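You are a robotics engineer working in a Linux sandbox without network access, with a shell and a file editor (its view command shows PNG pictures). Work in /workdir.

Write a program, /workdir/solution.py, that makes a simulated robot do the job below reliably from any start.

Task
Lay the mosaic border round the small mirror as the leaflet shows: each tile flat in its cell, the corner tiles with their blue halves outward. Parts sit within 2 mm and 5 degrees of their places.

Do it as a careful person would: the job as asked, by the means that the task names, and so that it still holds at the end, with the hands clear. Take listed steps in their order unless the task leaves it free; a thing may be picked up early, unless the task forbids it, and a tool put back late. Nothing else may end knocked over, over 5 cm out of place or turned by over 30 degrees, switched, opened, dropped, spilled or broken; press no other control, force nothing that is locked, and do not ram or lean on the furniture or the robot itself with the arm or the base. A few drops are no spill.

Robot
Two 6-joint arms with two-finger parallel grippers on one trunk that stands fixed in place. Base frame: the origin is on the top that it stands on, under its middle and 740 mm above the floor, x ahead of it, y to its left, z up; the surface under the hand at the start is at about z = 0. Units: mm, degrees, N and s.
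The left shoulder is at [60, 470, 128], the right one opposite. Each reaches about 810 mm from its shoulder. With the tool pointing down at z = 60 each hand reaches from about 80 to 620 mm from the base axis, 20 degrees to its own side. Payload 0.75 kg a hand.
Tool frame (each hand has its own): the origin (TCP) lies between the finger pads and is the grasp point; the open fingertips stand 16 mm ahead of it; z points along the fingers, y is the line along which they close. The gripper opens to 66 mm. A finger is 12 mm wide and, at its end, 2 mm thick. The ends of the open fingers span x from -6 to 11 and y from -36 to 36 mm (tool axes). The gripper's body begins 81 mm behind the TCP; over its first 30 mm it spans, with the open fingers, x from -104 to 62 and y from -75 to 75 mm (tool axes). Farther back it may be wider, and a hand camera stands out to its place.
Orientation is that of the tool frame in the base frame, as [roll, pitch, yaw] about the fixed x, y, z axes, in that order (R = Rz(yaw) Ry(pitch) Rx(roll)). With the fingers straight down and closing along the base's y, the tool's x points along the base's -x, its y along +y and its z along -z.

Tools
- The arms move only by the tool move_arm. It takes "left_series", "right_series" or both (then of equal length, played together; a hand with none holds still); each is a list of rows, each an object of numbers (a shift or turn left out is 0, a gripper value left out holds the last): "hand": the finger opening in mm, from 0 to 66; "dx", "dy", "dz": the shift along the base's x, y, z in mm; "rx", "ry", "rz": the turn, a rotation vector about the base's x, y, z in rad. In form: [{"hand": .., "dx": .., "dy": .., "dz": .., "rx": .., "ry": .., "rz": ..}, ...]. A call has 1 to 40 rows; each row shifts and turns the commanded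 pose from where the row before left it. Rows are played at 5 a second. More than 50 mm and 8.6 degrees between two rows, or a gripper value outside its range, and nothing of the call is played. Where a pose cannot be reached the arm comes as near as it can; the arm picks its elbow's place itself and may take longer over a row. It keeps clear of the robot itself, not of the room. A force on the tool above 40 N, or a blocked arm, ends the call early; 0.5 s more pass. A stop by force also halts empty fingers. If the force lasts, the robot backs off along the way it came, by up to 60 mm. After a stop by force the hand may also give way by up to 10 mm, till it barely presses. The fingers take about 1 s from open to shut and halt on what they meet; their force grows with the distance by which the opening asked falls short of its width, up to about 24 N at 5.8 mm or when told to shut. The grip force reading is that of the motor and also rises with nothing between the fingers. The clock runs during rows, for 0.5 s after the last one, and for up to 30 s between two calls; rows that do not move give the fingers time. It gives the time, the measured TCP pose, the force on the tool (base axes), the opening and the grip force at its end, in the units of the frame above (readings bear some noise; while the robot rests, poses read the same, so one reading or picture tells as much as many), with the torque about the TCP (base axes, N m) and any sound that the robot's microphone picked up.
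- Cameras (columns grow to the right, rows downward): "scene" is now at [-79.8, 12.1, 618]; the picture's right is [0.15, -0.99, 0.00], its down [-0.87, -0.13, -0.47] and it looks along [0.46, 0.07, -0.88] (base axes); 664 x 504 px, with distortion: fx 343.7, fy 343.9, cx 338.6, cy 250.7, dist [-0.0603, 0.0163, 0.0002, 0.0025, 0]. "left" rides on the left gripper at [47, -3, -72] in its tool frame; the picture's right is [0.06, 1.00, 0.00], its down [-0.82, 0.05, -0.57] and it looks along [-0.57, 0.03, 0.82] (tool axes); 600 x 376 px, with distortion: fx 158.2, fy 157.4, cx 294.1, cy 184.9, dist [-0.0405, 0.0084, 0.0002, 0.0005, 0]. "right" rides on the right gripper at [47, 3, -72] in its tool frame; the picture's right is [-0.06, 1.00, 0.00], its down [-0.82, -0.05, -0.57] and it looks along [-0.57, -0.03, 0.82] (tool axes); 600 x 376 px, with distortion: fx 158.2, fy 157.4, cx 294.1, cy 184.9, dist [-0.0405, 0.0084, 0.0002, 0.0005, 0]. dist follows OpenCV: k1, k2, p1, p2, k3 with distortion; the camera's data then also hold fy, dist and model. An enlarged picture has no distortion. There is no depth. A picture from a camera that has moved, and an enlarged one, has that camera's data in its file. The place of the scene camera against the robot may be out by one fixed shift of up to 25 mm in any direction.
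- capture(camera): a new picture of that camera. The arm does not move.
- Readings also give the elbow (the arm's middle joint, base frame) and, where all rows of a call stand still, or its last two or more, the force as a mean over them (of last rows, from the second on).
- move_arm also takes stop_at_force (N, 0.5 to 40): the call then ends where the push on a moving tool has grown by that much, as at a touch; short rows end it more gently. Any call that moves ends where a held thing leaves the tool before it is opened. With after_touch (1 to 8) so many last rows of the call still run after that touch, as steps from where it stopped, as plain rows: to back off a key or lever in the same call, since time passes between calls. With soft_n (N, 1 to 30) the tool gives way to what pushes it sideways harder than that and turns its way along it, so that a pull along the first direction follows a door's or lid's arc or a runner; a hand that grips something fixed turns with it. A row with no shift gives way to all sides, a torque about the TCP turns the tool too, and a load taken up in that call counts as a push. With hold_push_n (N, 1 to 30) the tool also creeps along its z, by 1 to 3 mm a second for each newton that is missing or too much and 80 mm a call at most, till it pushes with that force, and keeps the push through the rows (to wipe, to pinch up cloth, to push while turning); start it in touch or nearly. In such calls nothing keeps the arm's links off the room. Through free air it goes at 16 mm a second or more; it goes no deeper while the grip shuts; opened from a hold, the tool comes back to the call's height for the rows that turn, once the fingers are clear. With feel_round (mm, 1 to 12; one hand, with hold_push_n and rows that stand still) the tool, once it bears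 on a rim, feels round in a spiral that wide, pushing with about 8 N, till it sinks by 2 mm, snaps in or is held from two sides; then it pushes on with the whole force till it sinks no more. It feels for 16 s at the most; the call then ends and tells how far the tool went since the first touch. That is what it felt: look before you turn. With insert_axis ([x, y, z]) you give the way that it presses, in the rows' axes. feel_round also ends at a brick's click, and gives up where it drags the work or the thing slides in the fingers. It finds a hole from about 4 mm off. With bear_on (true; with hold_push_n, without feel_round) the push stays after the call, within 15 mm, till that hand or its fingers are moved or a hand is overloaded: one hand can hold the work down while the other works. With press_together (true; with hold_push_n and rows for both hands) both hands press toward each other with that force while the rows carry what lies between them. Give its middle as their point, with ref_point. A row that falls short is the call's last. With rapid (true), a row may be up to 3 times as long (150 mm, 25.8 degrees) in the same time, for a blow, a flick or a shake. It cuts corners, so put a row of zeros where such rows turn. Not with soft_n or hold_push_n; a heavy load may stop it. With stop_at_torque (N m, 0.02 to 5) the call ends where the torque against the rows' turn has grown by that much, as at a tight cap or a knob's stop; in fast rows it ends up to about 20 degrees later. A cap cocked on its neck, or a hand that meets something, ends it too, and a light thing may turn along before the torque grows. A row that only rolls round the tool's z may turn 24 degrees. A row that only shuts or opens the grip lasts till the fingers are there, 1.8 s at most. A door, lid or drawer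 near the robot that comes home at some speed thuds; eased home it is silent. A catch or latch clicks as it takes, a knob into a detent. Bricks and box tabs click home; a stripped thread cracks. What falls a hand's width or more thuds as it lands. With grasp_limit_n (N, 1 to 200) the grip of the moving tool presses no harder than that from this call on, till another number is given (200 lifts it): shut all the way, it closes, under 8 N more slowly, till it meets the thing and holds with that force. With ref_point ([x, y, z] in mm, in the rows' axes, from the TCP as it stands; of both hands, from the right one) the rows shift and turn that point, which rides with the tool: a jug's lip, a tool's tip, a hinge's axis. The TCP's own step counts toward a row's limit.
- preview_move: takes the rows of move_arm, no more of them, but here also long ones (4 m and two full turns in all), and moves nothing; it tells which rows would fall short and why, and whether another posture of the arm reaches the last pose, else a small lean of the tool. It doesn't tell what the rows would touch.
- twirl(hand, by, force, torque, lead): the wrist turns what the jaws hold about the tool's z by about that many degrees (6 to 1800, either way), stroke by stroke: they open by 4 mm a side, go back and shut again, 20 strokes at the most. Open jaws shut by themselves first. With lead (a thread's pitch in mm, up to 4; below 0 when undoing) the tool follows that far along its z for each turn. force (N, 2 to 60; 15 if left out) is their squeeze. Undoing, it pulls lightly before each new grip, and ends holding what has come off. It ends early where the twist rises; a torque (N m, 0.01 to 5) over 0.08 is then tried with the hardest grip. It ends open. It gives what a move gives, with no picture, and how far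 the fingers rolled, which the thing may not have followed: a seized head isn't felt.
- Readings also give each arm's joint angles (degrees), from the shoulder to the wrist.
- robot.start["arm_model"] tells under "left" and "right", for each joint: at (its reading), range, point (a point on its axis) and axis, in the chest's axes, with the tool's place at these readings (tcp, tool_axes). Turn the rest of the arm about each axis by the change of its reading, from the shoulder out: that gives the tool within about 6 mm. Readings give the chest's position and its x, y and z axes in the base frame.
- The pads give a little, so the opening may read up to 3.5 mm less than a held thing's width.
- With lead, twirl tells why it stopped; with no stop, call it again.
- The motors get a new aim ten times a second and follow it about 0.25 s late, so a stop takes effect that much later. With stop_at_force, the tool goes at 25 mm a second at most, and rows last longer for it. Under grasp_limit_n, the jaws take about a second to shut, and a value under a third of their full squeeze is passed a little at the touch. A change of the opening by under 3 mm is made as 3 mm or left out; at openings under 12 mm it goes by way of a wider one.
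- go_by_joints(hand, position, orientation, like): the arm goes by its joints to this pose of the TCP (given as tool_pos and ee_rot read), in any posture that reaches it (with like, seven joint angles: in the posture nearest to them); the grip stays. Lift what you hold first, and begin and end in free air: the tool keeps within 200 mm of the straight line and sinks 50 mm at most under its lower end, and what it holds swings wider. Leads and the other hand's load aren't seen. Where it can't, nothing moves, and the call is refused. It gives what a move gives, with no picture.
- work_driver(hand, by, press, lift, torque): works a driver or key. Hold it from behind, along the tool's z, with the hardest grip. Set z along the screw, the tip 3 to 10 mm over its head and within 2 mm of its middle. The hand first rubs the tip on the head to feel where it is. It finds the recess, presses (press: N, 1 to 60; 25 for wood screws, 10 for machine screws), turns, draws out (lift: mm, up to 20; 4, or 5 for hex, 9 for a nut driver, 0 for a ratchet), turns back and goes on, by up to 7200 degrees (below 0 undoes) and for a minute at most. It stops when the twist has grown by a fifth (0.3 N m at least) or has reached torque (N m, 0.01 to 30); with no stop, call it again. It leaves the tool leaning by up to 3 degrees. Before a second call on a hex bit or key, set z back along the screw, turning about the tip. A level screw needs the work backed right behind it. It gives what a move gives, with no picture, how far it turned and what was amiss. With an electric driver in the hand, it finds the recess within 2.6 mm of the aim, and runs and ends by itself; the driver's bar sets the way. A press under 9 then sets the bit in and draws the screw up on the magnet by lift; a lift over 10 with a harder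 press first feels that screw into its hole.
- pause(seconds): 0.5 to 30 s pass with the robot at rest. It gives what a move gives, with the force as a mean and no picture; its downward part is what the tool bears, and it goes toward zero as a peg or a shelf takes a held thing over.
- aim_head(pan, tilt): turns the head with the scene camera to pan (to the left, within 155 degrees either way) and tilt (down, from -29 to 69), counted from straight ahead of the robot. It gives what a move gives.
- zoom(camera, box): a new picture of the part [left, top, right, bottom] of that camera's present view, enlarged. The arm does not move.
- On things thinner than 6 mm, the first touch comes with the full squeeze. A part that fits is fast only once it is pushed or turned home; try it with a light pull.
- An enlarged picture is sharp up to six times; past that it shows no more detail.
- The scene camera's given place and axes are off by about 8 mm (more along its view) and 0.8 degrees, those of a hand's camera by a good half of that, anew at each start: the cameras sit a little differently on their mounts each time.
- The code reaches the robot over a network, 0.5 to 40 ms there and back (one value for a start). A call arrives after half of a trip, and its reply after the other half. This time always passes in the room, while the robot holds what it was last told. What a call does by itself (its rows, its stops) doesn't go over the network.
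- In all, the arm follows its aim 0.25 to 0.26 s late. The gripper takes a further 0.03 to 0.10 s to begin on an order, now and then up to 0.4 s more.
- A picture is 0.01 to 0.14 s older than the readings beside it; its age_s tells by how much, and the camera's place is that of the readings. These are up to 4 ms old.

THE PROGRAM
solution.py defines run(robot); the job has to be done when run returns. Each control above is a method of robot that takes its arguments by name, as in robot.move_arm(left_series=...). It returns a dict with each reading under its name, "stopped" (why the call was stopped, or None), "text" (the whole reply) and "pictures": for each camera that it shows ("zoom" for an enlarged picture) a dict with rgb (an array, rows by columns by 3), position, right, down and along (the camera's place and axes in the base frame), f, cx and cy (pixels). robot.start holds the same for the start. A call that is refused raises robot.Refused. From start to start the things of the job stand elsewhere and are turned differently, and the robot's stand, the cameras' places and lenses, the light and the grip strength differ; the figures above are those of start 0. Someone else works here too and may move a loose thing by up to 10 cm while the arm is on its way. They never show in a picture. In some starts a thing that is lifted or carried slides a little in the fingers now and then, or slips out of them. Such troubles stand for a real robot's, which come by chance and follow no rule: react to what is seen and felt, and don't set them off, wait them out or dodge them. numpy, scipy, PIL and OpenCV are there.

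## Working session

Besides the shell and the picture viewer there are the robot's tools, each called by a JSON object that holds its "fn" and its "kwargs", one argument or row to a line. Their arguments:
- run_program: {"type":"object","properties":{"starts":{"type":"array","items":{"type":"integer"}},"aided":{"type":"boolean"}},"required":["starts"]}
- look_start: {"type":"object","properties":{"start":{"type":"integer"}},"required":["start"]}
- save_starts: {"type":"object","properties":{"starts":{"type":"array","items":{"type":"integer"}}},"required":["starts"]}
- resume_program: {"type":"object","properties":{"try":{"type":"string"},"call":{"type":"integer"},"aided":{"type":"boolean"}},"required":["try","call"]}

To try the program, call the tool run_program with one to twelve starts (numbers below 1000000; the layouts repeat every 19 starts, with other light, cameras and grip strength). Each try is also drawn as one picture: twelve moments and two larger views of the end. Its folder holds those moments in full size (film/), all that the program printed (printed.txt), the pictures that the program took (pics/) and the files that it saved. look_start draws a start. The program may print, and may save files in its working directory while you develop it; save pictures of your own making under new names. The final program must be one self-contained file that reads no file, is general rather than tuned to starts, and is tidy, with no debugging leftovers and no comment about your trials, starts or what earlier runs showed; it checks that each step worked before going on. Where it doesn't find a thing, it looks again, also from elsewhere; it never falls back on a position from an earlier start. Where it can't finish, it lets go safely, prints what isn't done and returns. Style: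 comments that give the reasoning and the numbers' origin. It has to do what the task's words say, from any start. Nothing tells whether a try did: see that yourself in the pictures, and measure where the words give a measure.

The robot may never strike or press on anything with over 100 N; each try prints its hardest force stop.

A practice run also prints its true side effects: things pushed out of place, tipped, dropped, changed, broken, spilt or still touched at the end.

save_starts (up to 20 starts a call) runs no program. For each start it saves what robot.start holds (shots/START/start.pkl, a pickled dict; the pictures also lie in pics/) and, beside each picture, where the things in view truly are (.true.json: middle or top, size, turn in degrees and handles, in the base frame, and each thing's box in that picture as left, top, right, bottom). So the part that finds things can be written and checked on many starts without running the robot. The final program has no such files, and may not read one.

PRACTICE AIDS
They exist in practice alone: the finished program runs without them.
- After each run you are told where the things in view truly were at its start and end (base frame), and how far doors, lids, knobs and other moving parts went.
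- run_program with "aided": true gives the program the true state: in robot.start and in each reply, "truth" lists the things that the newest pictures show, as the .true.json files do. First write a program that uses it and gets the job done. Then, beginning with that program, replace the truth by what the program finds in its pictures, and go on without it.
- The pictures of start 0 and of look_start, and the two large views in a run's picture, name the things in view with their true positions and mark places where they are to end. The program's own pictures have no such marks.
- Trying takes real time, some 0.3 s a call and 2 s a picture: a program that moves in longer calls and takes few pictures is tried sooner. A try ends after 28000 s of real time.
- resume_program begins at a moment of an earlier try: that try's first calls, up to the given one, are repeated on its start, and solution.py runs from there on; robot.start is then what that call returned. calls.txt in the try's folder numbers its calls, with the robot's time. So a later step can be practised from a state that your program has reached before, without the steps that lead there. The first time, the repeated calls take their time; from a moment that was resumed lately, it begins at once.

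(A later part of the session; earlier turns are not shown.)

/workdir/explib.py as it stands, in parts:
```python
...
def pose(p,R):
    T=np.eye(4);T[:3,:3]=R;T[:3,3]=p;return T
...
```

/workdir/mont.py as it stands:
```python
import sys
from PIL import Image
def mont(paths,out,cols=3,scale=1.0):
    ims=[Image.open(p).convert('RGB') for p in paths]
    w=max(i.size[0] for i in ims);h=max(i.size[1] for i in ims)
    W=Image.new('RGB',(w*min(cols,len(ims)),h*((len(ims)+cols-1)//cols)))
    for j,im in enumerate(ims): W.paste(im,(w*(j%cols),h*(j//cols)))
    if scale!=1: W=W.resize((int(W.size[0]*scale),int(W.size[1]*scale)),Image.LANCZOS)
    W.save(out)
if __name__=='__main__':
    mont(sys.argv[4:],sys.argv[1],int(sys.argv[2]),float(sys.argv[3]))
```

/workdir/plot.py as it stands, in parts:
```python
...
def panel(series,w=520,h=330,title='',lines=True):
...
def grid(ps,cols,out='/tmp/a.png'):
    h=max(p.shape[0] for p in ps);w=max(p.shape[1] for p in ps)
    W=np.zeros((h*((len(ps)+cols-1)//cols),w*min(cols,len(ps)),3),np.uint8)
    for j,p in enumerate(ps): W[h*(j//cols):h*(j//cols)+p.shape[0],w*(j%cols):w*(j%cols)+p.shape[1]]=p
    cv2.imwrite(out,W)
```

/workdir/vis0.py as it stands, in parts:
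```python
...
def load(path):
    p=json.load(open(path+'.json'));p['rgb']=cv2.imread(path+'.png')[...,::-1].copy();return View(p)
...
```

```bash
cd /workdir; cat > an3.py <<'EOF'
import pickle,numpy as np
for s in (0,6):
    L=pickle.load(open(f'runs/005_start{s}/log.pkl','rb'));last=None;prev=None
    for d in L:
        for t in d.get('truth') or []:
            if 'board' in t['name'] and t['centre']!=last:
                last=t['centre'];print(s,d['n'],d['tag'],last,prev and (prev['clock'],prev['left_tool_pos'],prev['right_tool_pos']))
        if 'clock' in d: prev=d
EOF
python3 an3.py; python3 - <<'EOF'
import pickle,sys
sys.path.insert(0,'/workdir')
from mont import mont
P=[]
for s in (18,3):
    L=pickle.load(open(f'/workdir/runs/005_start{s}/log.pkl','rb'))
    P+=[f'/workdir/runs/005_start{s}/pics/{d["n"]:03d}_zoom.png' for d in L if d.get('kind')=='survey' and d['box'][0]==0][:6]
mont(P,'/tmp/a.png',3)
EOF
```

```text
0 0 start [290.0, 13.0, 17.0] None
0 105 mv [319.0, 1.0, 17.0] (82.7, [243.8, 369.8, 234.0], [166.5, 36.0, 60.2])
0 108 mv [323.0, 0.0, 17.0] (83.8, [243.8, 369.8, 234.0], [214.6, -49.0, 39.4])
6 0 start [292.0, -7.0, 17.0] None
6 39 mv [311.0, -4.0, 17.0] (33.3, [165.9, -28.7, 62.0], [300.6, -399.7, 234.2])
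6 42 mv [313.0, -4.0, 17.0] (34.5, [214.5, 55.6, 42.2], [300.6, -399.7, 234.3])
6 109 mv [315.0, -4.0, 17.0] (88.5, [244.5, 396.9, 233.5], [166.2, 16.0, 61.5])
6 111 zoom [315.0, -5.0, 17.0] (89.7, [244.5, 396.9, 233.6], [218.8, -70.5, 38.8])Traceback (most recent call last):
  File "<stdin>", line 8, in <module>
  File "/workdir/mont.py", line 4, in mont
    ims=[Image.open(p).convert('RGB') for p in paths]
         ~~~~~~~~~~^^^
    fp = builtins.open(filename, "rb")
FileNotFoundError: [Errno 2] No such file or directory: '/workdir/runs/005_start18/pics/007_zoom.png'
```

View /tmp/a.png

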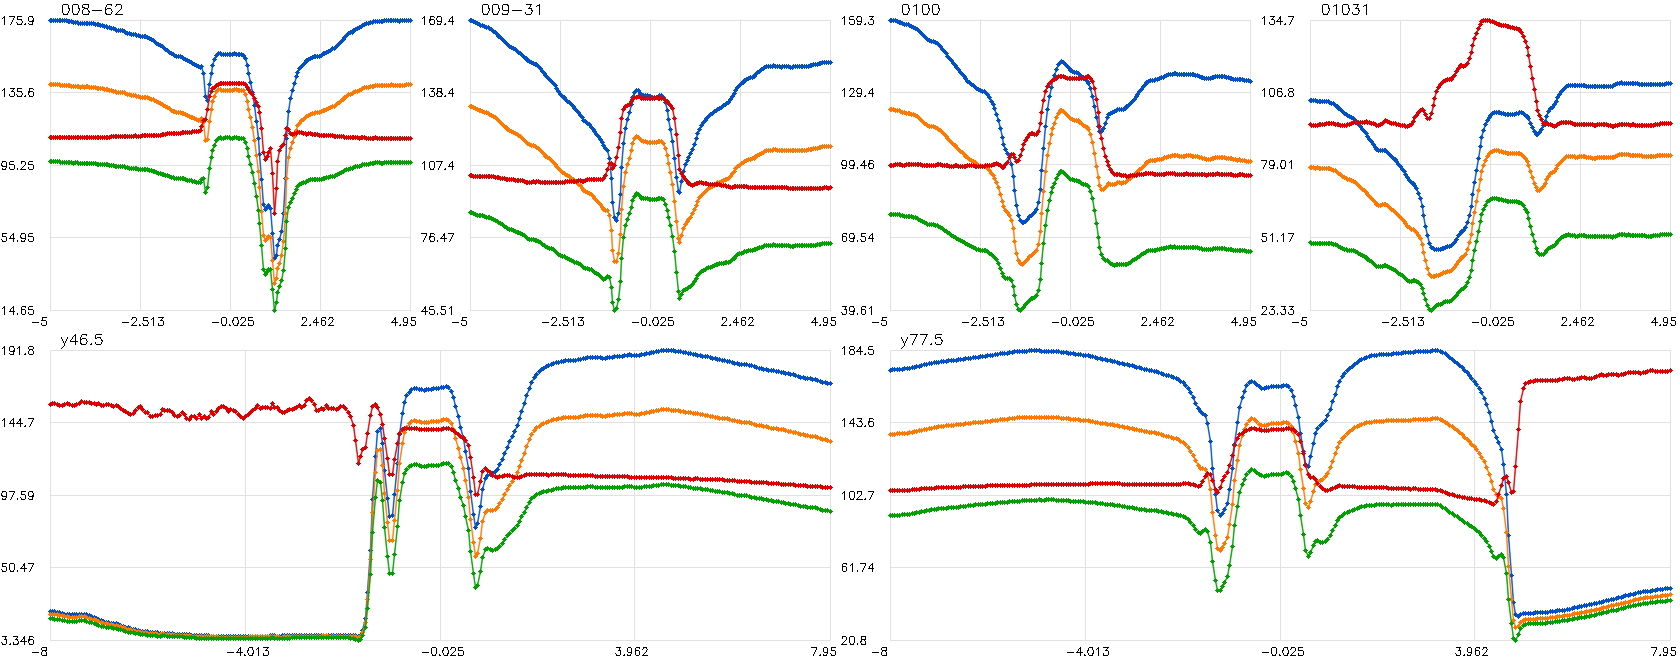

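```bash
cd /workdir; cat > an3.py <<'EOF'
import pickle,numpy as np
np.set_printoptions(precision=1,suppress=True,linewidth=200)
L=pickle.load(open(f'runs/005_start0/log.pkl','rb'))
for d in L[:60]:
    if d['tag']=='mv':
        h=d['hand'];print(d['n'],d['clock'],len(d['path']),d['cmd'][:3,3],np.array(d[h+'_tool_pos'])-d['cmd'][:3,3],d[h+'_ee_rot'],d[h+'_joint angles'],d['stopped'],[k for k in d if k not in L[0] and k not in('hand','cmd','path')])
EOF
python3 an3.py; ls runs/005_start0/pics/*.png | head -14 | xargs -n1 basename | tr '\n' ' '
```

```text
3 4.6 5 [400. 220. 280.] [-1.3  2.  -5.7] [179.6, -0.6, 180.0] [36.2, 14.0, 0.0, 62.6, 0.1, 104.1, 36.1] None ["left joints allow a turn about the tool's z of"]
6 6.2 5 [220. 220. 280.] [ 3.8 -3.3 -7.8] [178.7, -0.9, -180.0] [57.1, -9.4, 0.0, 92.1, 0.1, 98.9, 57.0] None ["left joints allow a turn about the tool's z of"]
9 7.8 5 [220.  40. 280.] [ 0.6  1.7 -6.3] [179.3, -0.3, 179.9] [69.4, 23.8, 0.0, 47.8, 0.1, 109.2, 69.3] None ["left joints allow a turn about the tool's z of"]
12 9.1 4 [370.  40. 280.] [-66.1  -0.4  -6.8] [179.4, -0.4, -179.9] [60.4, 41.7, 0.0, 15.9, 0.1, 123.2, 60.5] None ['left hand out of reach, approached as far as the arm can', "left joints allow a turn about the tool's z of"]
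15 10.6 4 [290.  13. 160.] [-63.1   0.9 -22.7] [177.5, -1.0, 179.9] [69.9, 28.7, 0.0, 66.2, 0.1, 87.9, 69.7] None ["left joints allow a turn about the tool's z of"]
18 11.8 3 [240.  63. 100.] [-63.5   2.2 -16.7] [177.8, -0.7, -180.0] [73.9, 18.3, 0.0, 93.5, 0.1, 70.6, 73.8] None ["left joints allow a turn about the tool's z of"]
21 13.0 3 [340.  63. 100.] [-68.9   3.9  -7.3] [179.5, -0.4, -179.9] [62.3, 22.8, 0.0, 84.5, 0.2, 73.4, 62.3] None ["left joints allow a turn about the tool's z of"]
24 15.8 11 [290.  63.  70.] [-65.1   3.4 -16. ] [-179.1, -2.1, 90.8] [67.7, 23.0, 0.0, 92.1, 0.1, 67.2, -21.5] None ["left joints allow a turn about the tool's z of"]
27 16.7 2 [250.  33. 120.] [-64.    5.6 -24. ] [-179.1, -2.7, 90.0] [73.7, 23.0, 0.0, 83.6, 0.1, 76.4, -16.4] None ["left joints allow a turn about the tool's z of"]
30 21.7 22 [290.  43. 120.] [-67.6   5.1 -18.8] [179.1, 2.2, -90.7] [68.9, 22.8, 0.0, 82.8, 0.1, 76.7, 158.1] None ["left joints allow a turn about the tool's z of"]
33 28.8 32 [290.  13.  90.] [-65.4   5.9  -5.8] [-179.2, 0.2, 10.2] [69.9, 28.2, 0.0, 77.4, 0.0, 75.3, -100.0] None ["left joints allow a turn about the tool's z of"]
36 33.5 21 [230. -17.  70.] [-66.7   7.9  -7.5] [178.9, -0.2, 180.0] [77.8, 31.6, 0.0, 75.8, 0.0, 73.7, 77.8] None ["left joints allow a turn about the tool's z of"]
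39 34.8 3 [290.  73.  60.] [-68.9   5.9 -17.3] [177.7, -0.8, -179.8] [67.7, 21.9, 0.0, 96.3, -0.1, 64.2, 67.8] None ["left joints allow a turn about the tool's z of"]
42 35.8 2 [290.  73. 120.] [-68.5   7.2 -20.5] [177.6, -0.9, -179.9] [67.5, 17.6, 0.0, 91.3, 0.0, 73.7, 67.6] None ["left joints allow a turn about the tool's z of"]
43 37.9 7 [210. 333. 120.] [-57.8 -24.5  -8.1] [178.1, -1.8, 156.5] [60.7, -27.1, 0.0, 138.8, -0.4, 70.9, 37.2] stopped in row 7 (left hand): the arm was blocked (upper arm on something outside); the commanded pose is now the measured one ["left joints allow a turn about the tool's z of", 'the left upper arm leant on something, up to 70 N', 'hardest press of base, trunk or arm so far', 'stops so far', 'stopped in row 7 (left hand)']
45 38.9 2 [210. 333.  65.] [-56.  -28.8  -0.8] [179.2, -0.8, 156.7] [60.6, -21.8, 0.0, 145.1, -0.2, 57.9, 37.3] None ["left joints allow a turn about the tool's z of", 'the left upper arm leant on something, up to 10 N', 'hardest press of base, trunk or arm so far', 'stops so far']
47 39.8 2 [210. 333. 120.] [-57.5 -26.  -10.9] [178.3, -2.0, 156.8] [60.6, -26.5, 0.0, 138.9, -0.1, 70.3, 37.3] None ["left joints allow a turn about the tool's z of", 'hardest press of base, trunk or arm so far', 'stops so far']
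48 41.1 4 [388. 337. 120.] [-61.4 -27.9  -5.3] [179.5, -1.4, 138.0] [31.6, -3.7, 0.0, 116.7, -0.8, 68.4, -10.2] None ["left joints allow a turn about the tool's z of", 'hardest press of base, trunk or arm so far', 'stops so far']
50 42.1 2 [388. 337.  65.] [-57.2 -29.4  -1.7] [179.5, -1.1, 137.8] [31.4, 1.5, 0.0, 121.5, -0.9, 58.0, -10.4] None ["left joints allow a turn about the tool's z of", 'hardest press of base, trunk or arm so far', 'stops so far']
52 43.0 2 [388. 337. 120.] [-59.7 -27.8 -16.9] [179.7, -3.0, 137.9] [31.4, -1.6, 0.0, 116.7, -0.9, 67.9, -10.4] None ["left joints allow a turn about the tool's z of", 'hardest press of base, trunk or arm so far', 'stops so far']
53 44.2 3 [422. 227. 120.] [-58.4 -23.9  -8. ] [179.2, -1.5, 134.6] [41.7, 12.8, 0.0, 95.8, -0.9, 72.8, -3.4] None ["left joints allow a turn about the tool's z of", 'hardest press of base, trunk or arm so far', 'stops so far']
55 46.4 8 [235. 216. 120.] [-55.7 -28.4 -11.1] [177.2, -1.0, -159.5] [66.5, -3.2, 0.0, 117.3, 1.0, 68.7, 86.6] None ["left joints allow a turn about the tool's z of", 'hardest press of base, trunk or arm so far', 'stops so far']
57 47.6 3 [216. 283. 120.] [-57.4 -32.   -7.6] [178.3, -1.4, 177.9] [65.3, -16.2, 0.0, 130.0, 0.6, 68.5, 62.9] None ["left joints allow a turn about the tool's z of", 'hardest press of base, trunk or arm so far', 'stops so far']
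59 48.6 2 [216. 283.  65.] [-57.7 -30.1  -1. ] [179.1, -0.9, 177.7] [65.3, -12.1, 0.0, 136.7, 0.6, 56.7, 62.6] None ["left joints allow a turn about the tool's z of", 'hardest press of base, trunk or arm so far', 'stops so far']
000_left.png 000_right.png 000_scene.png 004_zoom.png 005_zoom.png 008_zoom.png 009_zoom.png 011_zoom.png 012_zoom.png 014_zoom.png 015_zoom.png 017_zoom.png 018_zoom.png 021_zoom.png 
```

```bash
cd /workdir
cat > dat.py <<'EOF'
import pickle,glob,numpy as np
def loadlog(run):
    L=pickle.load(open(f'/workdir/runs/{run}/log.pkl','rb'))
    F=sorted(glob.glob(f'/workdir/runs/{run}/pics/*_zoom.png'),key=lambda p:int(p.split('/')[-1].split('_')[0]))
    Z=[d for d in L if d['tag']=='zoom'];assert len(F)==len(Z),(len(F),len(Z))
    last=None
    for d in L:
        if 'left_tool_pos' in d:last=d
        elif d['tag']=='zoom': d['read']=last
    for d,f in zip(Z,F): d['file']=f[:-4]
    return L,Z
EOF
python3 - <<'EOF'
import sys
sys.path.insert(0,'/workdir')
from mont import mont
from dat import *
P=[]
for s in (18,3):
    L,Z=loadlog(f'005_start{s}')
    P+=[d['file']+'.png' for d in Z if d.get('kind')=='survey' and d['box'][0]==0][:6]
mont(P,'/tmp/a.png',3)
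for s in (0,18,3,6):
    L,Z=loadlog(f'005_start{s}')
    for d in L:
        if d['tag']=='mv':
            k=[k for k in d if 'leant' in k]
            j=d[d['hand']+'_joint angles']
            if k or j[1]<-18: print(s,d['hand'],j,k,d[d['hand']+'_elbow'])
print(L[3]["left joints allow a turn about the tool's z of"])
EOF
```

```text
0 left [60.7, -27.1, 0.0, 138.8, -0.4, 70.9, 37.2] ['the left upper arm leant on something, up to 70 N'] [19.1, 543.0, 422.0]
0 left [60.6, -21.8, 0.0, 145.1, -0.2, 57.9, 37.3] ['the left upper arm leant on something, up to 10 N'] [33.1, 519.1, 429.2]
0 left [60.6, -26.5, 0.0, 138.9, -0.1, 70.3, 37.3] [] [20.2, 539.9, 423.1]
0 left [29.2, -26.3, 0.0, 114.5, -0.2, 94.0, 31.7] [] [-9.9, 509.0, 423.1]
0 right [21.9, -31.3, 0.0, 118.6, -0.2, 94.3, 21.8] [] [-36.9, -509.1, 414.9]
18 left [58.0, -28.1, 0.0, 139.5, 0.0, 70.8, 65.0] ['the left upper arm leant on something, up to 91 N'] [13.0, 544.9, 421.1]
18 left [58.1, -22.4, 0.0, 146.2, 0.0, 57.7, 65.1] [] [29.1, 520.0, 427.8]
18 left [58.0, -27.5, 0.0, 140.8, 0.0, 70.0, 65.0] [] [14.9, 542.0, 421.9]
18 left [22.5, -27.5, 0.0, 116.4, -0.9, 93.8, 24.3] [] [-18.9, 502.9, 422.2]
18 right [21.9, -31.6, 0.0, 118.3, 0.2, 94.4, 21.3] [] [-39.0, -509.8, 414.9]
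3 left [50.8, -41.9, 0.0, 146.5, 1.0, 76.3, 36.6] ['the left upper arm leant on something, up to 47 N'] [-37.9, 591.0, 391.0]
3 left [50.8, -41.1, 0.0, 148.4, 1.0, 73.1, 36.3] ['the left upper arm leant on something, up to 33 N'] [-36.0, 587.9, 393.0]
3 left [50.3, -42.2, 0.0, 140.5, 1.1, 84.6, 35.9] ['the left upper arm leant on something, up to 10 N'] [-41.0, 591.0, 390.0]
3 left [42.6, 7.2, 0.0, 95.9, 1.1, 78.1, 45.0] ['the left upper arm leant on something, up to 9 N'] [131.1, 405.1, 418.1]
3 left [62.3, -26.7, 0.0, 129.9, 1.1, 77.2, 97.0] [] [22.0, 542.1, 423.1]
3 left [62.6, -25.1, 0.0, 138.5, 1.1, 66.1, 97.2] [] [26.1, 535.0, 425.0]
3 left [62.2, -27.3, 0.0, 131.3, 1.1, 77.3, 96.8] [] [20.0, 545.0, 421.9]
3 left [29.7, -24.6, 0.0, 128.6, 1.2, 77.4, 47.8] [] [-2.1, 505.0, 425.9]
3 left [20.9, -30.5, 0.0, 110.0, 0.8, 102.5, 21.8] [] [-34.0, 505.9, 417.0]
3 right [21.5, -30.8, 0.0, 118.2, 0.1, 94.6, 21.8] [] [-35.0, -508.2, 415.9]
6 left [52.7, -29.3, 0.0, 139.9, -0.3, 71.2, 40.9] ['the left upper arm leant on something, up to 65 N'] [3.0, 545.1, 418.8]
6 left [65.3, 3.9, 0.0, 107.8, 0.7, 69.1, 107.9] ['the left upper arm leant on something, up to 8 N'] [93.0, 397.9, 423.0]
6 left [22.2, -29.0, 0.0, 116.9, -0.2, 93.7, 23.4] [] [-26.7, 505.1, 418.8]
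6 right [21.9, -31.9, 0.0, 119.3, 0.2, 94.5, 22.0] [] [-40.0, -510.1, 414.0]
[210.0, -130.0]
```

View /tmp/a.png

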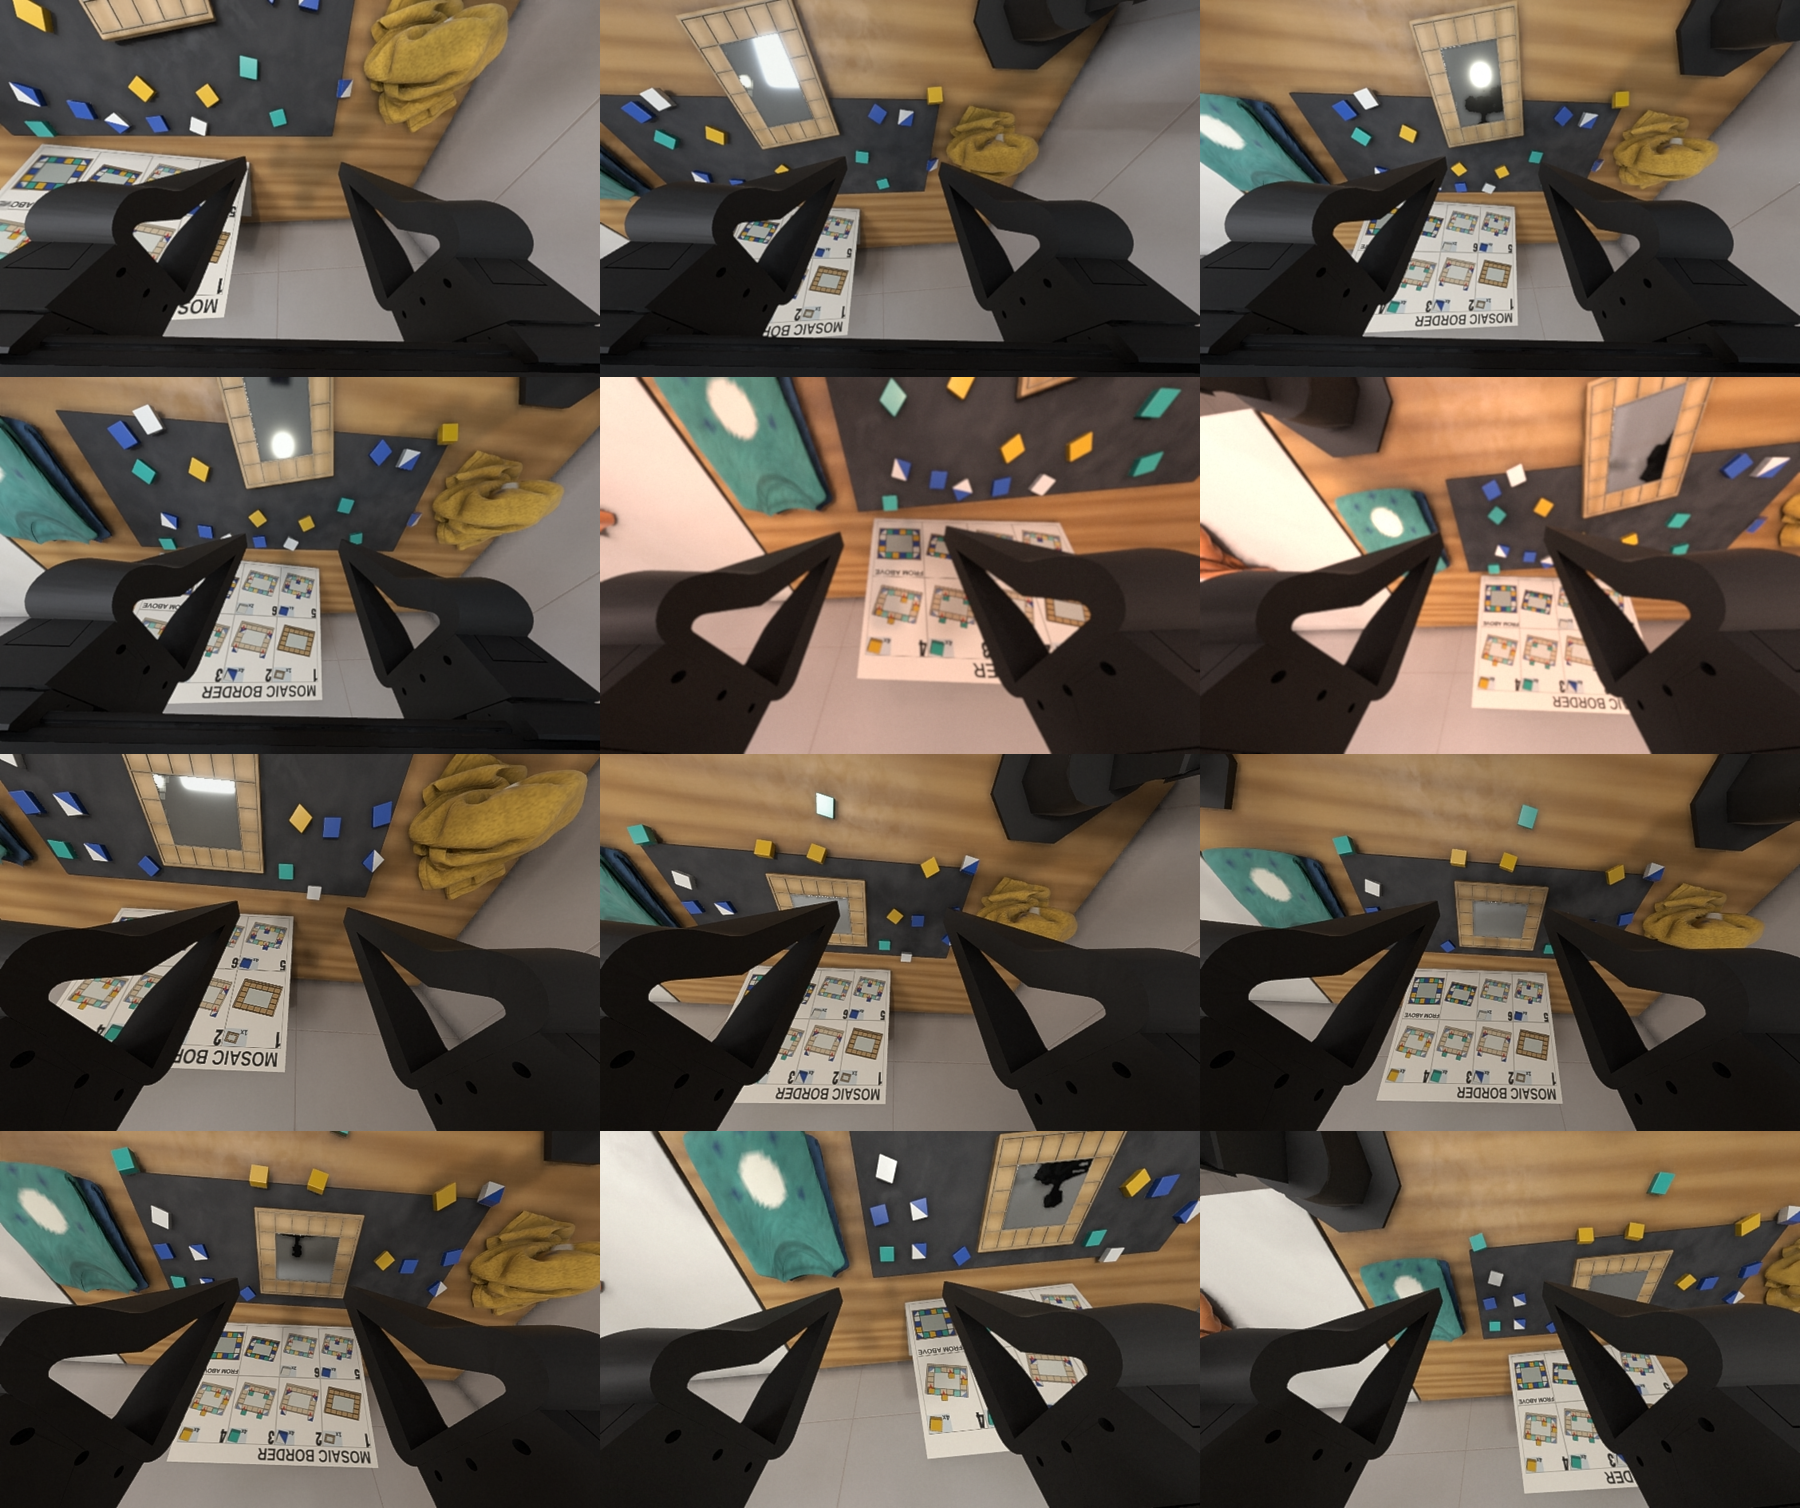

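```bash
cd /workdir; cat > explib.py <<'EOF'
import numpy as np, time, pickle, os, cv2
from scipy.spatial.transform import Rotation as Ro
J6=[0,1,3,4,5,6]
def pose(p,R):
    T=np.eye(4);T[:3,:3]=R;T[:3,3]=p;return T
def rot(w): return cv2.Rodrigues(np.asarray(w,float))[0]
def rv(R): return Ro.from_matrix(R).as_rotvec()
def read_pose(r,h):
    return pose(r[h+'_tool_pos'],Ro.from_euler('xyz',r[h+'_ee_rot'],degrees=True).as_matrix())
def down(x,y,z,yaw=0): return pose([x,y,z],Ro.from_euler('xyz',[180,0,180+yaw],degrees=True).as_matrix())
class Kin:
    def __init__(s,start,h):
        m=start['arm_model'][h]
        s.at=np.array(m['at'])[J6]; s.pt=np.array(m['point'])[J6]+[0,0,128.]; ax=np.array(m['axis'])[J6]; s.ax=ax/np.linalg.norm(ax,axis=1)[:,None]
        s.T0=pose(np.array(m['tcp'])+[0,0,128.],Ro.from_matrix(np.array(m['tool_axes']).T).as_matrix())
        s.sg=1 if h=='left' else -1
    def fk(s,q,jac=False):
        T=np.eye(4);A=[];P=[]
        for i in range(6):
            A.append(T[:3,:3]@s.ax[i]);P.append(T[:3,:3]@s.pt[i]+T[:3,3])
            R=rot(s.ax[i]*np.radians(q[i]-s.at[i]))
            T=T@pose(s.pt[i]-R@s.pt[i],R)
        T=T@s.T0
        if not jac: return T
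        A=np.array(A);P=np.array(P)
        return T,np.vstack([np.cross(A,T[:3,3]-P).T,A.T])
    def ik(s,T,q):
        q=np.array(q,float)
        for _ in range(60):
            F,J=s.fk(q,True)
            e=np.r_[T[:3,3]-F[:3,3],rv(T[:3,:3]@F[:3,:3].T)]
            d=np.linalg.solve(J,e); q+=np.degrees(d)*min(1,0.3/max(1e-9,abs(d).max()))
            if abs(d).max()<1e-7:return q
        return None
    def down(s,x,y,z,yaw=0):
        a=np.degrees(np.arctan2(470-s.sg*y,x-60))
        q=s.ik(down(x,y,z,yaw),[a,10,90,0,80,a+s.sg*yaw])
        if q is not None: q[5]=(q[5]+180)%360-180
        return q
    def ok(s,q): return q is not None and q[1]>-16 and q[2]>25 and q[4]<120 and abs(q[5])<170
class Exp:
    def __init__(s,robot):
        s.r=robot;s.log=[];s.cmd={};s.qc={};s.n=0;s.truth={};s.K={h:Kin(robot.start,h) for h in('left','right')}
        s.rec('start',robot.start)
        for h,sg in(('left',1),('right',-1)):
            T=down(380,sg*400,240)
            s.rec('go',robot.go_by_joints(hand=h,position=list(T[:3,3]),orientation=[180,0,180]),hand=h); s.cmd[h]=T; s.qc[h]=s.K[h].down(380,sg*400,240)
    def rec(s,tag,r,**k):
        d={a:b for a,b in r.items() if a not in('text','pictures')}
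        d['tag']=tag;d['n']=s.n;s.n+=1; d.update(k); s.log.append(d); 
        for t in r.get('truth') or []: s.truth[(t['name'],tuple(t['centre']))]=t
        if 'left_tool_pos' in r: s.last=r
        if r.get('stopped') or 'out of reach' in r['text'] or 'leant' in r['text']: print('TROUBLE',s.n,r['text'][-400:])
        return r
    def q(s,h): return s.K[h].ik(read_pose(s.last,h),np.array(s.last[h+'_joint angles'])[J6])
    def jrows(s,h,Q,grip=None,**k):
        rows=[];C=s.cmd[h]
        for q in Q:
            T=s.K[h].fk(q)
            d=T[:3,3]-C[:3,3];w=rv(T[:3,:3]@C[:3,:3].T)
            rows.append(dict(zip(('dx','dy','dz','rx','ry','rz'),map(float,np.r_[d,w]))));C=T
        if grip is not None: rows[0]['hand']=grip
        s.cmd[h]=C;s.qc[h]=np.array(Q[-1])
        r=s.rec('mv',s.r.move_arm(**{h+'_series':rows}),hand=h,qc=np.array(Q),**k); s.log[-1]['q']=s.q(h); return r
    def goq(s,h,q,**k):
        a=s.qc[h];n=1
        while True:
            Q=[a+(q-a)*(i+1)/n for i in range(n)];T=[s.K[h].fk(x) for x in [a]+Q]
            if all(np.linalg.norm(A[:3,3]-B[:3,3])<48 and np.linalg.norm(rv(A[:3,:3]@B[:3,:3].T))<0.148 for A,B in zip(T,T[1:])):break
            n+=1
        return s.jrows(h,Q,**k)
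    def go(s,h,x,y,z,yaw=0,**k):
        q=s.K[h].down(x,y,z,yaw)
        if not s.K[h].ok(q): return None
        return s.goq(h,q,**k)
    def pause(s,h,t,**k):
        s.rec('pause',s.r.pause(seconds=t),hand=h,qc=s.qc[h][None],**k); s.log[-1]['q']=s.q(h)
    def zoom(s,h,box,**k):
        r=s.r.zoom(camera=h,box=[int(b) for b in box]); s.rec('zoom',r,hand=h,box=box,**k); return r['pictures']['zoom']
    def save(s): pickle.dump(s.log,open('log.pkl','wb'))
EOF
cat explib.py > solution.py; cat >> solution.py <<'EOF'
def run(robot):
    e=Exp(robot); rng=np.random.default_rng(1)
    for h,sg in(('left',1),('right',-1)):
        for k,(x,y,z) in enumerate(((250,270,100),(310,40,90),(385,10,90))):
            e.go(h,x,sg*y,z+60)
            q0=e.K[h].down(x,sg*y,z)
            amp=np.array([0.6,2.0,1.4,0.8,0.8,0.8])
            e.goq(h,q0-amp*np.array([2,2,2,2,2,2]),kind='pre',site=k)
            e.goq(h,q0+amp*0,kind='app',site=k)
            for t in (0.5,0.5,1,2): e.pause(h,t,kind='creep',site=k)
            seq=list(np.linspace(0,-2,17)[1:])+list(np.linspace(-2,0,17)[1:])
            for a in seq:
                e.goq(h,q0+amp*a,kind='sweep',site=k)
                if k==1: e.zoom(h,[150,0,450,188],kind='sweep')
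            e.goq(h,q0-amp*3,kind='app2',site=k)
            for t in (0.5,0.5,1,2): e.pause(h,t,kind='creep',site=k)
        e.go(h,380,sg*400,240)
    e.save()
EOF
```

```text
(no output)
```

{"fn": "run_program", "kwargs": {
  "starts": [2,16]
}}

```text
start 2: the program ran to its end; ended at 251 s after 330 calls; force stops 0; side effects: none; picture: runs/006_start2/film.png
truly, at the start (base frame, mm): small mirror board middle [335.0, 8.0, 17.0], turned -90.0 degrees; two-colour corner tile middle [451.0, 294.0, 16.0], turned 147.0 degrees; two-colour corner tile middle [386.0, -211.0, 16.0], turned -172.0 degrees; two-colour corner tile middle [425.0, -163.0, 16.0], turned 174.0 degrees; two-colour corner tile middle [211.0, 236.0, 14.0], turned 22.0 degrees; teal mosaic tile middle [405.0, 229.0, 16.0], turned 88.0 degrees; yellow mosaic tile middle [382.0, 295.0, 16.0], turned -117.0 degrees; blue mosaic tile middle [449.0, -115.0, 16.0], turned 174.0 degrees; teal mosaic tile middle [325.0, -223.0, 16.0], turned -94.0 degrees; yellow mosaic tile middle [185.0, 167.0, 6.0], turned 86.0 degrees; blue mosaic tile middle [209.0, 331.0, 13.0], turned -114.0 degrees; white mosaic tile middle [405.0, 163.0, 16.0], turned 7.0 degrees; teal mosaic tile middle [273.0, -189.0, 16.0], turned 31.0 degrees; yellow mosaic tile middle [337.0, -135.0, 16.0], turned 179.0 degrees; blue mosaic tile middle [312.0, 187.0, 16.0], turned -76.0 degrees; teal mosaic tile middle [243.0, 162.0, 16.0], turned -67.0 degrees
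truly, at the end (base frame, mm): small mirror board middle [335.0, 8.0, 17.0], turned -90.0 degrees; two-colour corner tile middle [451.0, 294.0, 16.0], turned 147.0 degrees; two-colour corner tile middle [386.0, -211.0, 16.0], turned -172.0 degrees; two-colour corner tile middle [425.0, -163.0, 16.0], turned 174.0 degrees; two-colour corner tile middle [211.0, 236.0, 14.0], turned 22.0 degrees; teal mosaic tile middle [405.0, 229.0, 16.0], turned 88.0 degrees; yellow mosaic tile middle [382.0, 295.0, 16.0], turned -117.0 degrees; blue mosaic tile middle [449.0, -115.0, 16.0], turned 174.0 degrees; teal mosaic tile middle [325.0, -223.0, 16.0], turned -94.0 degrees; yellow mosaic tile middle [185.0, 167.0, 6.0], turned 86.0 degrees; blue mosaic tile middle [209.0, 331.0, 13.0], turned -114.0 degrees; white mosaic tile middle [405.0, 163.0, 16.0], turned 7.0 degrees; teal mosaic tile middle [273.0, -189.0, 16.0], turned 31.0 degrees; yellow mosaic tile middle [337.0, -135.0, 16.0], turned 179.0 degrees; blue mosaic tile middle [312.0, 187.0, 16.0], turned -76.0 degrees; teal mosaic tile middle [243.0, 162.0, 16.0], turned -67.0 degrees

start 16: the program ran to its end; ended at 249 s after 330 calls; force stops 0; side effects: none; picture: runs/006_start16/film.png
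truly, at the start (base frame, mm): small mirror board middle [335.0, 8.0, 17.0], turned -90.0 degrees; two-colour corner tile middle [377.0, 300.0, 16.0], turned 78.0 degrees; two-colour corner tile middle [405.0, -213.0, 16.0], turned -91.0 degrees; two-colour corner tile middle [335.0, -213.0, 16.0], turned -81.0 degrees; two-colour corner tile middle [238.0, 318.0, 16.0], turned 54.0 degrees; teal mosaic tile middle [405.0, 229.0, 16.0], turned 88.0 degrees; yellow mosaic tile middle [462.0, 299.0, 13.0], turned 17.0 degrees; blue mosaic tile middle [417.0, -135.0, 16.0], turned 33.0 degrees; teal mosaic tile middle [449.0, -297.0, 16.0], turned 20.0 degrees; yellow mosaic tile middle [174.0, -109.0, 6.0], turned -167.0 degrees; blue mosaic tile middle [238.0, 193.0, 16.0], turned -165.0 degrees; white mosaic tile middle [419.0, 182.0, 16.0], turned -46.0 degrees; teal mosaic tile middle [208.0, -235.0, 13.0], turned 157.0 degrees; yellow mosaic tile middle [335.0, -124.0, 16.0], turned -18.0 degrees; blue mosaic tile middle [335.0, 229.0, 16.0], turned -86.0 degrees; teal mosaic tile middle [133.0, -28.0, 6.0], turned 77.0 degrees
truly, at the end (base frame, mm): small mirror board middle [335.0, 8.0, 17.0], turned -90.0 degrees; two-colour corner tile middle [377.0, 300.0, 16.0], turned 78.0 degrees; two-colour corner tile middle [405.0, -213.0, 16.0], turned -91.0 degrees; two-colour corner tile middle [335.0, -213.0, 16.0], turned -81.0 degrees; two-colour corner tile middle [238.0, 318.0, 16.0], turned 54.0 degrees; teal mosaic tile middle [405.0, 229.0, 16.0], turned 88.0 degrees; yellow mosaic tile middle [462.0, 299.0, 13.0], turned 17.0 degrees; blue mosaic tile middle [417.0, -135.0, 16.0], turned 33.0 degrees; teal mosaic tile middle [449.0, -297.0, 16.0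], turned 20.0 degrees; yellow mosaic tile middle [174.0, -109.0, 6.0], turned -167.0 degrees; blue mosaic tile middle [238.0, 193.0, 16.0], turned -165.0 degrees; white mosaic tile middle [419.0, 182.0, 16.0], turned -46.0 degrees; teal mosaic tile middle [208.0, -235.0, 13.0], turned 157.0 degrees; yellow mosaic tile middle [335.0, -124.0, 16.0], turned -18.0 degrees; blue mosaic tile middle [335.0, 229.0, 16.0], turned -86.0 degrees; teal mosaic tile middle [133.0, -28.0, 6.0], turned 77.0 degrees
```

```bash
cd /workdir; cat > an4.py <<'EOF'
from dat import *; from plot import *
import glob,sys
np.set_printoptions(precision=2,suppress=True,linewidth=200)
ps=[]
for run in ('006_start2','006_start16'):
  L,Z=loadlog(run)
  for h in ('left','right'):
    S=[[],[],[],[],[],[]]
    for k in range(3):
        D=[d for d in L if d.get('site')==k and d['hand']==h]
        E=np.array([d['q']-d['qc'][-1] for d in D])
        for j in range(6):S[j].append(E[:,j])
    ps+=[panel(S[j],w=330,h=300,title=f'{run} {h} j{j}') for j in range(6)]
grid(ps,6)
EOF
python3 an4.py
```

```text
(no output)
```

View /tmp/a.png

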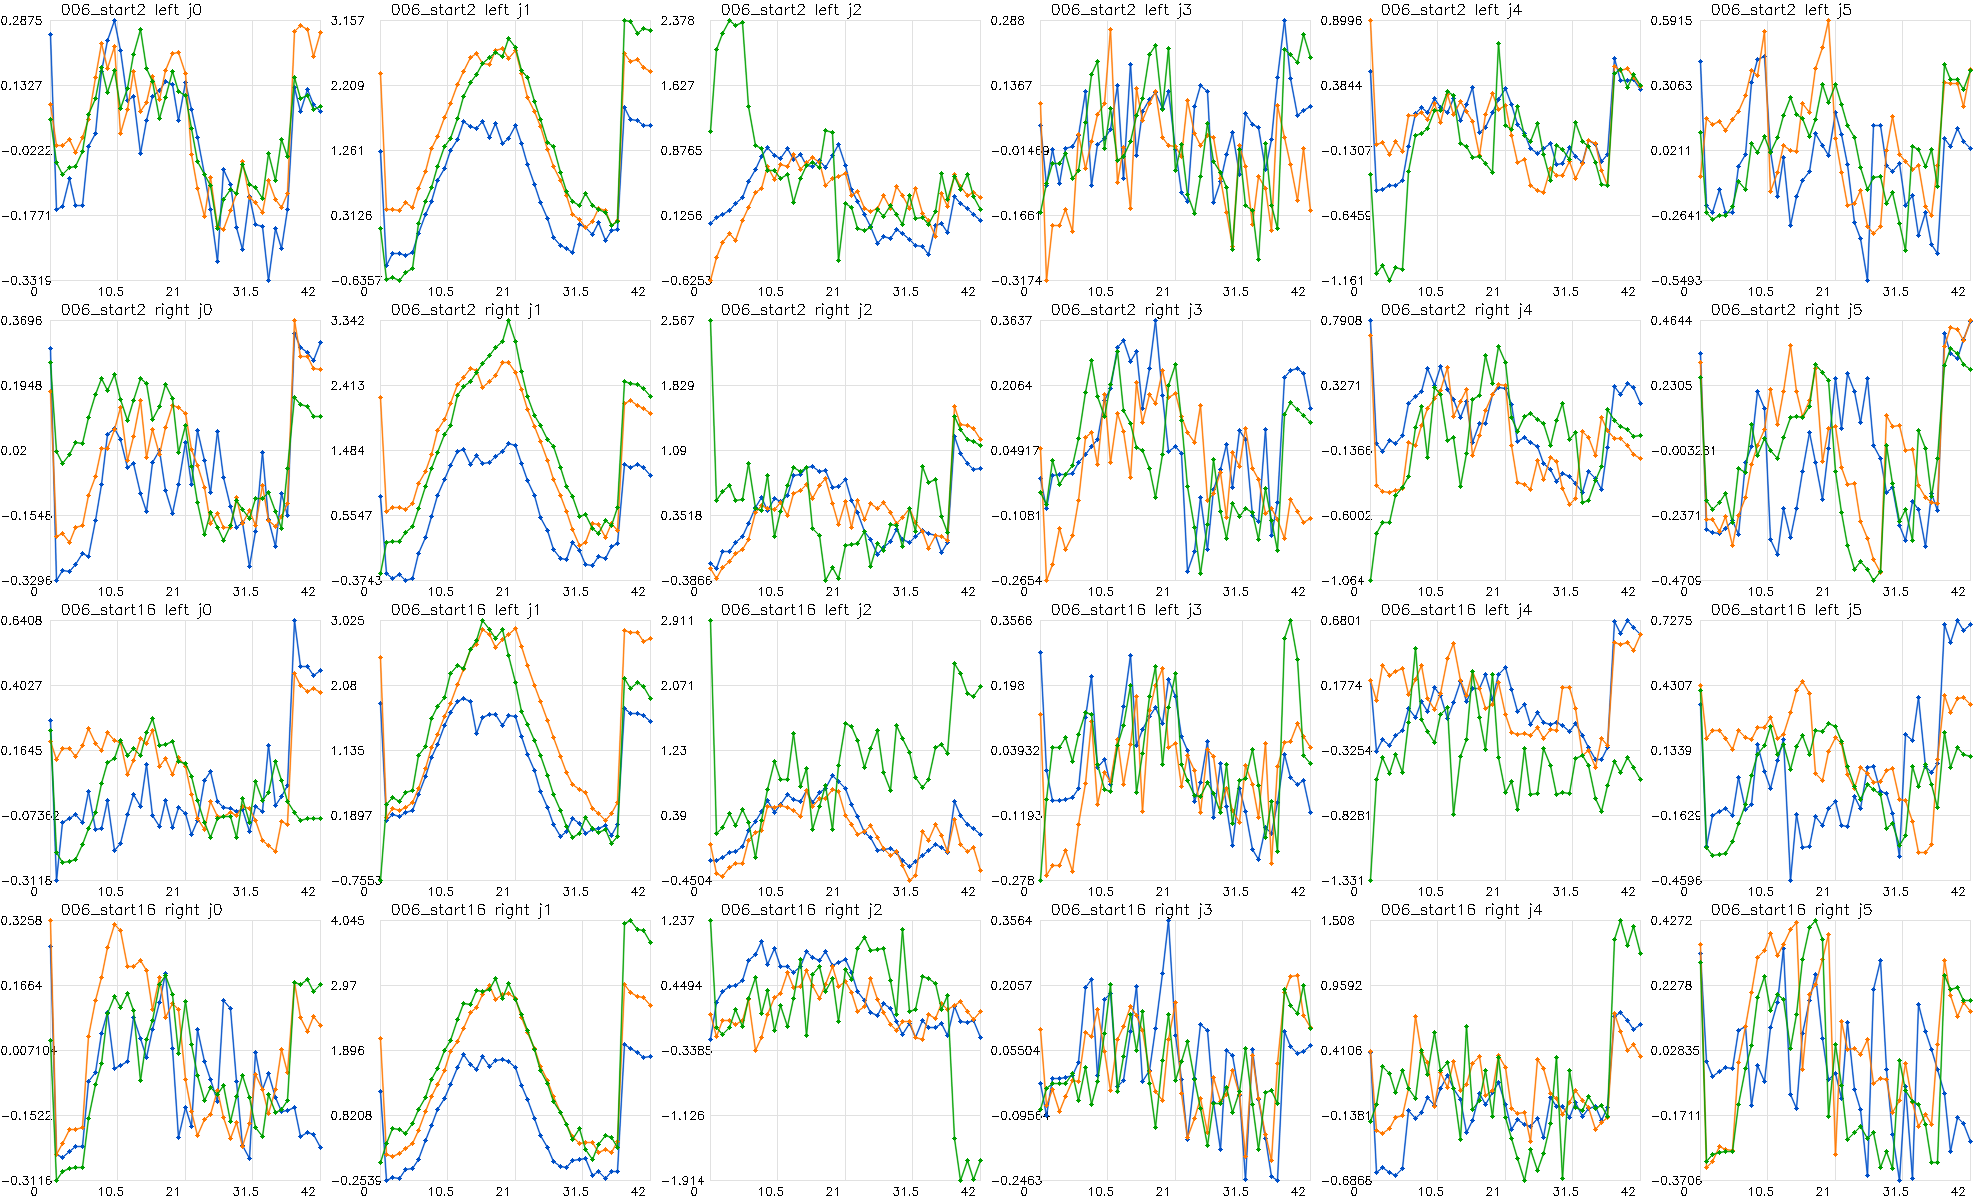

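```bash
cd /workdir; cat explib.py > solution.py; cat >> solution.py <<'EOF'
def run(robot):
    e=Exp(robot); h='left'
    e.go(h,330,130,150)
    q0=e.qc[h].copy(); u=np.array([1,1,0,0,0,1.])*0.13   # about 1.4 mm
    def ramp(name,step,n,split=1,still=0):
        e.goq(h,q0-u*25); e.goq(h,q0-u*10); e.goq(h,q0-u*3); e.goq(h,q0)
        q=q0.copy()
        for i in range(n):
            Q=[q+u*step*(k+1)/split for k in range(split)];q=Q[-1]
            e.jrows(h,Q+[q]*still,kind=name)
    ramp('zero',0,12)
    for st in (0.2,0.5,1,2,4): ramp('s%g'%st,st,16)
    ramp('split8',4,12,8)
    ramp('still3',4,12,1,3)
    ramp('s1still2',1,12,1,2)
    e.save()
EOF
cat > an5.py <<'EOF'
from dat import *; from plot import *
import glob,sys
np.set_printoptions(precision=3,suppress=True,linewidth=200)
L,Z=loadlog(sys.argv[1]);ps=[]
for k in dict.fromkeys(d.get('kind') for d in L if d.get('kind')):
    D=[d for d in L if d.get('kind')==k];E=np.array([d['q']-d['qc'][-1] for d in D])
    print('%9s'%k,'mean',E.mean(0),'sd',E.std(0))
    ps.append(panel([E[:,j] for j in range(6)],title=k,w=500,h=300))
grid(ps,3)
EOF
```

```text
(no output)
```

{"fn": "run_program", "kwargs": {
  "starts": [2],
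  "aided": true
}}

```text
start 2: the program ran to its end; ended at 157 s after 167 calls; force stops 0; side effects: none; picture: runs/007_start2/film.png
truly, at the start (base frame, mm): small mirror board middle [335.0, 8.0, 17.0], turned -90.0 degrees; two-colour corner tile middle [451.0, 294.0, 16.0], turned 147.0 degrees; two-colour corner tile middle [386.0, -211.0, 16.0], turned -172.0 degrees; two-colour corner tile middle [425.0, -163.0, 16.0], turned 174.0 degrees; two-colour corner tile middle [211.0, 236.0, 14.0], turned 22.0 degrees; teal mosaic tile middle [405.0, 229.0, 16.0], turned 88.0 degrees; yellow mosaic tile middle [382.0, 295.0, 16.0], turned -117.0 degrees; blue mosaic tile middle [449.0, -115.0, 16.0], turned 174.0 degrees; teal mosaic tile middle [325.0, -223.0, 16.0], turned -94.0 degrees; yellow mosaic tile middle [185.0, 167.0, 6.0], turned 86.0 degrees; blue mosaic tile middle [209.0, 331.0, 13.0], turned -114.0 degrees; white mosaic tile middle [405.0, 163.0, 16.0], turned 7.0 degrees; teal mosaic tile middle [273.0, -189.0, 16.0], turned 31.0 degrees; yellow mosaic tile middle [337.0, -135.0, 16.0], turned 179.0 degrees; blue mosaic tile middle [312.0, 187.0, 16.0], turned -76.0 degrees; teal mosaic tile middle [243.0, 162.0, 16.0], turned -67.0 degrees
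truly, at the end (base frame, mm): small mirror board middle [335.0, 8.0, 17.0], turned -90.0 degrees; two-colour corner tile middle [451.0, 294.0, 16.0], turned 147.0 degrees; two-colour corner tile middle [386.0, -211.0, 16.0], turned -172.0 degrees; two-colour corner tile middle [425.0, -163.0, 16.0], turned 174.0 degrees; two-colour corner tile middle [211.0, 236.0, 14.0], turned 22.0 degrees; teal mosaic tile middle [405.0, 229.0, 16.0], turned 88.0 degrees; yellow mosaic tile middle [382.0, 295.0, 16.0], turned -117.0 degrees; blue mosaic tile middle [449.0, -115.0, 16.0], turned 174.0 degrees; teal mosaic tile middle [325.0, -223.0, 16.0], turned -94.0 degrees; yellow mosaic tile middle [185.0, 167.0, 6.0], turned 86.0 degrees; blue mosaic tile middle [209.0, 331.0, 13.0], turned -114.0 degrees; white mosaic tile middle [405.0, 163.0, 16.0], turned 7.0 degrees; teal mosaic tile middle [273.0, -189.0, 16.0], turned 31.0 degrees; yellow mosaic tile middle [337.0, -135.0, 16.0], turned 179.0 degrees; blue mosaic tile middle [312.0, 187.0, 16.0], turned -76.0 degrees; teal mosaic tile middle [243.0, 162.0, 16.0], turned -67.0 degrees
```

```bash
cd /workdir; python3 an5.py 007_start2
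```

```text
     zero mean [-0.138  0.366  0.469  0.015 -0.054 -0.244] sd [0.022 0.044 0.084 0.    0.04  0.022]
     s0.2 mean [-0.247  0.264  0.27  -0.063  0.089 -0.139] sd [0.017 0.068 0.049 0.033 0.049 0.016]
     s0.5 mean [-0.374  0.156  0.308  0.051 -0.008 -0.319] sd [0.049 0.076 0.096 0.028 0.094 0.064]
       s1 mean [-0.397  0.099  0.576  0.116 -0.132 -0.401] sd [0.043 0.098 0.042 0.027 0.08  0.082]
       s2 mean [-0.38   0.06   0.613  0.171 -0.212 -0.5  ] sd [0.044 0.125 0.05  0.02  0.099 0.117]
       s4 mean [-0.395  0.047  0.554  0.133 -0.235 -0.458] sd [0.07  0.154 0.042 0.032 0.091 0.128]
   split8 mean [-0.407  0.056  0.72   0.262 -0.298 -0.519] sd [0.093 0.074 0.07  0.102 0.087 0.193]
   still3 mean [-0.391  0.186  0.571  0.112 -0.335 -0.404] sd [0.065 0.088 0.037 0.037 0.034 0.167]
 s1still2 mean [-0.447  0.162  0.496  0.196 -0.095 -0.443] sd [0.055 0.157 0.054 0.042 0.132 0.098]
```

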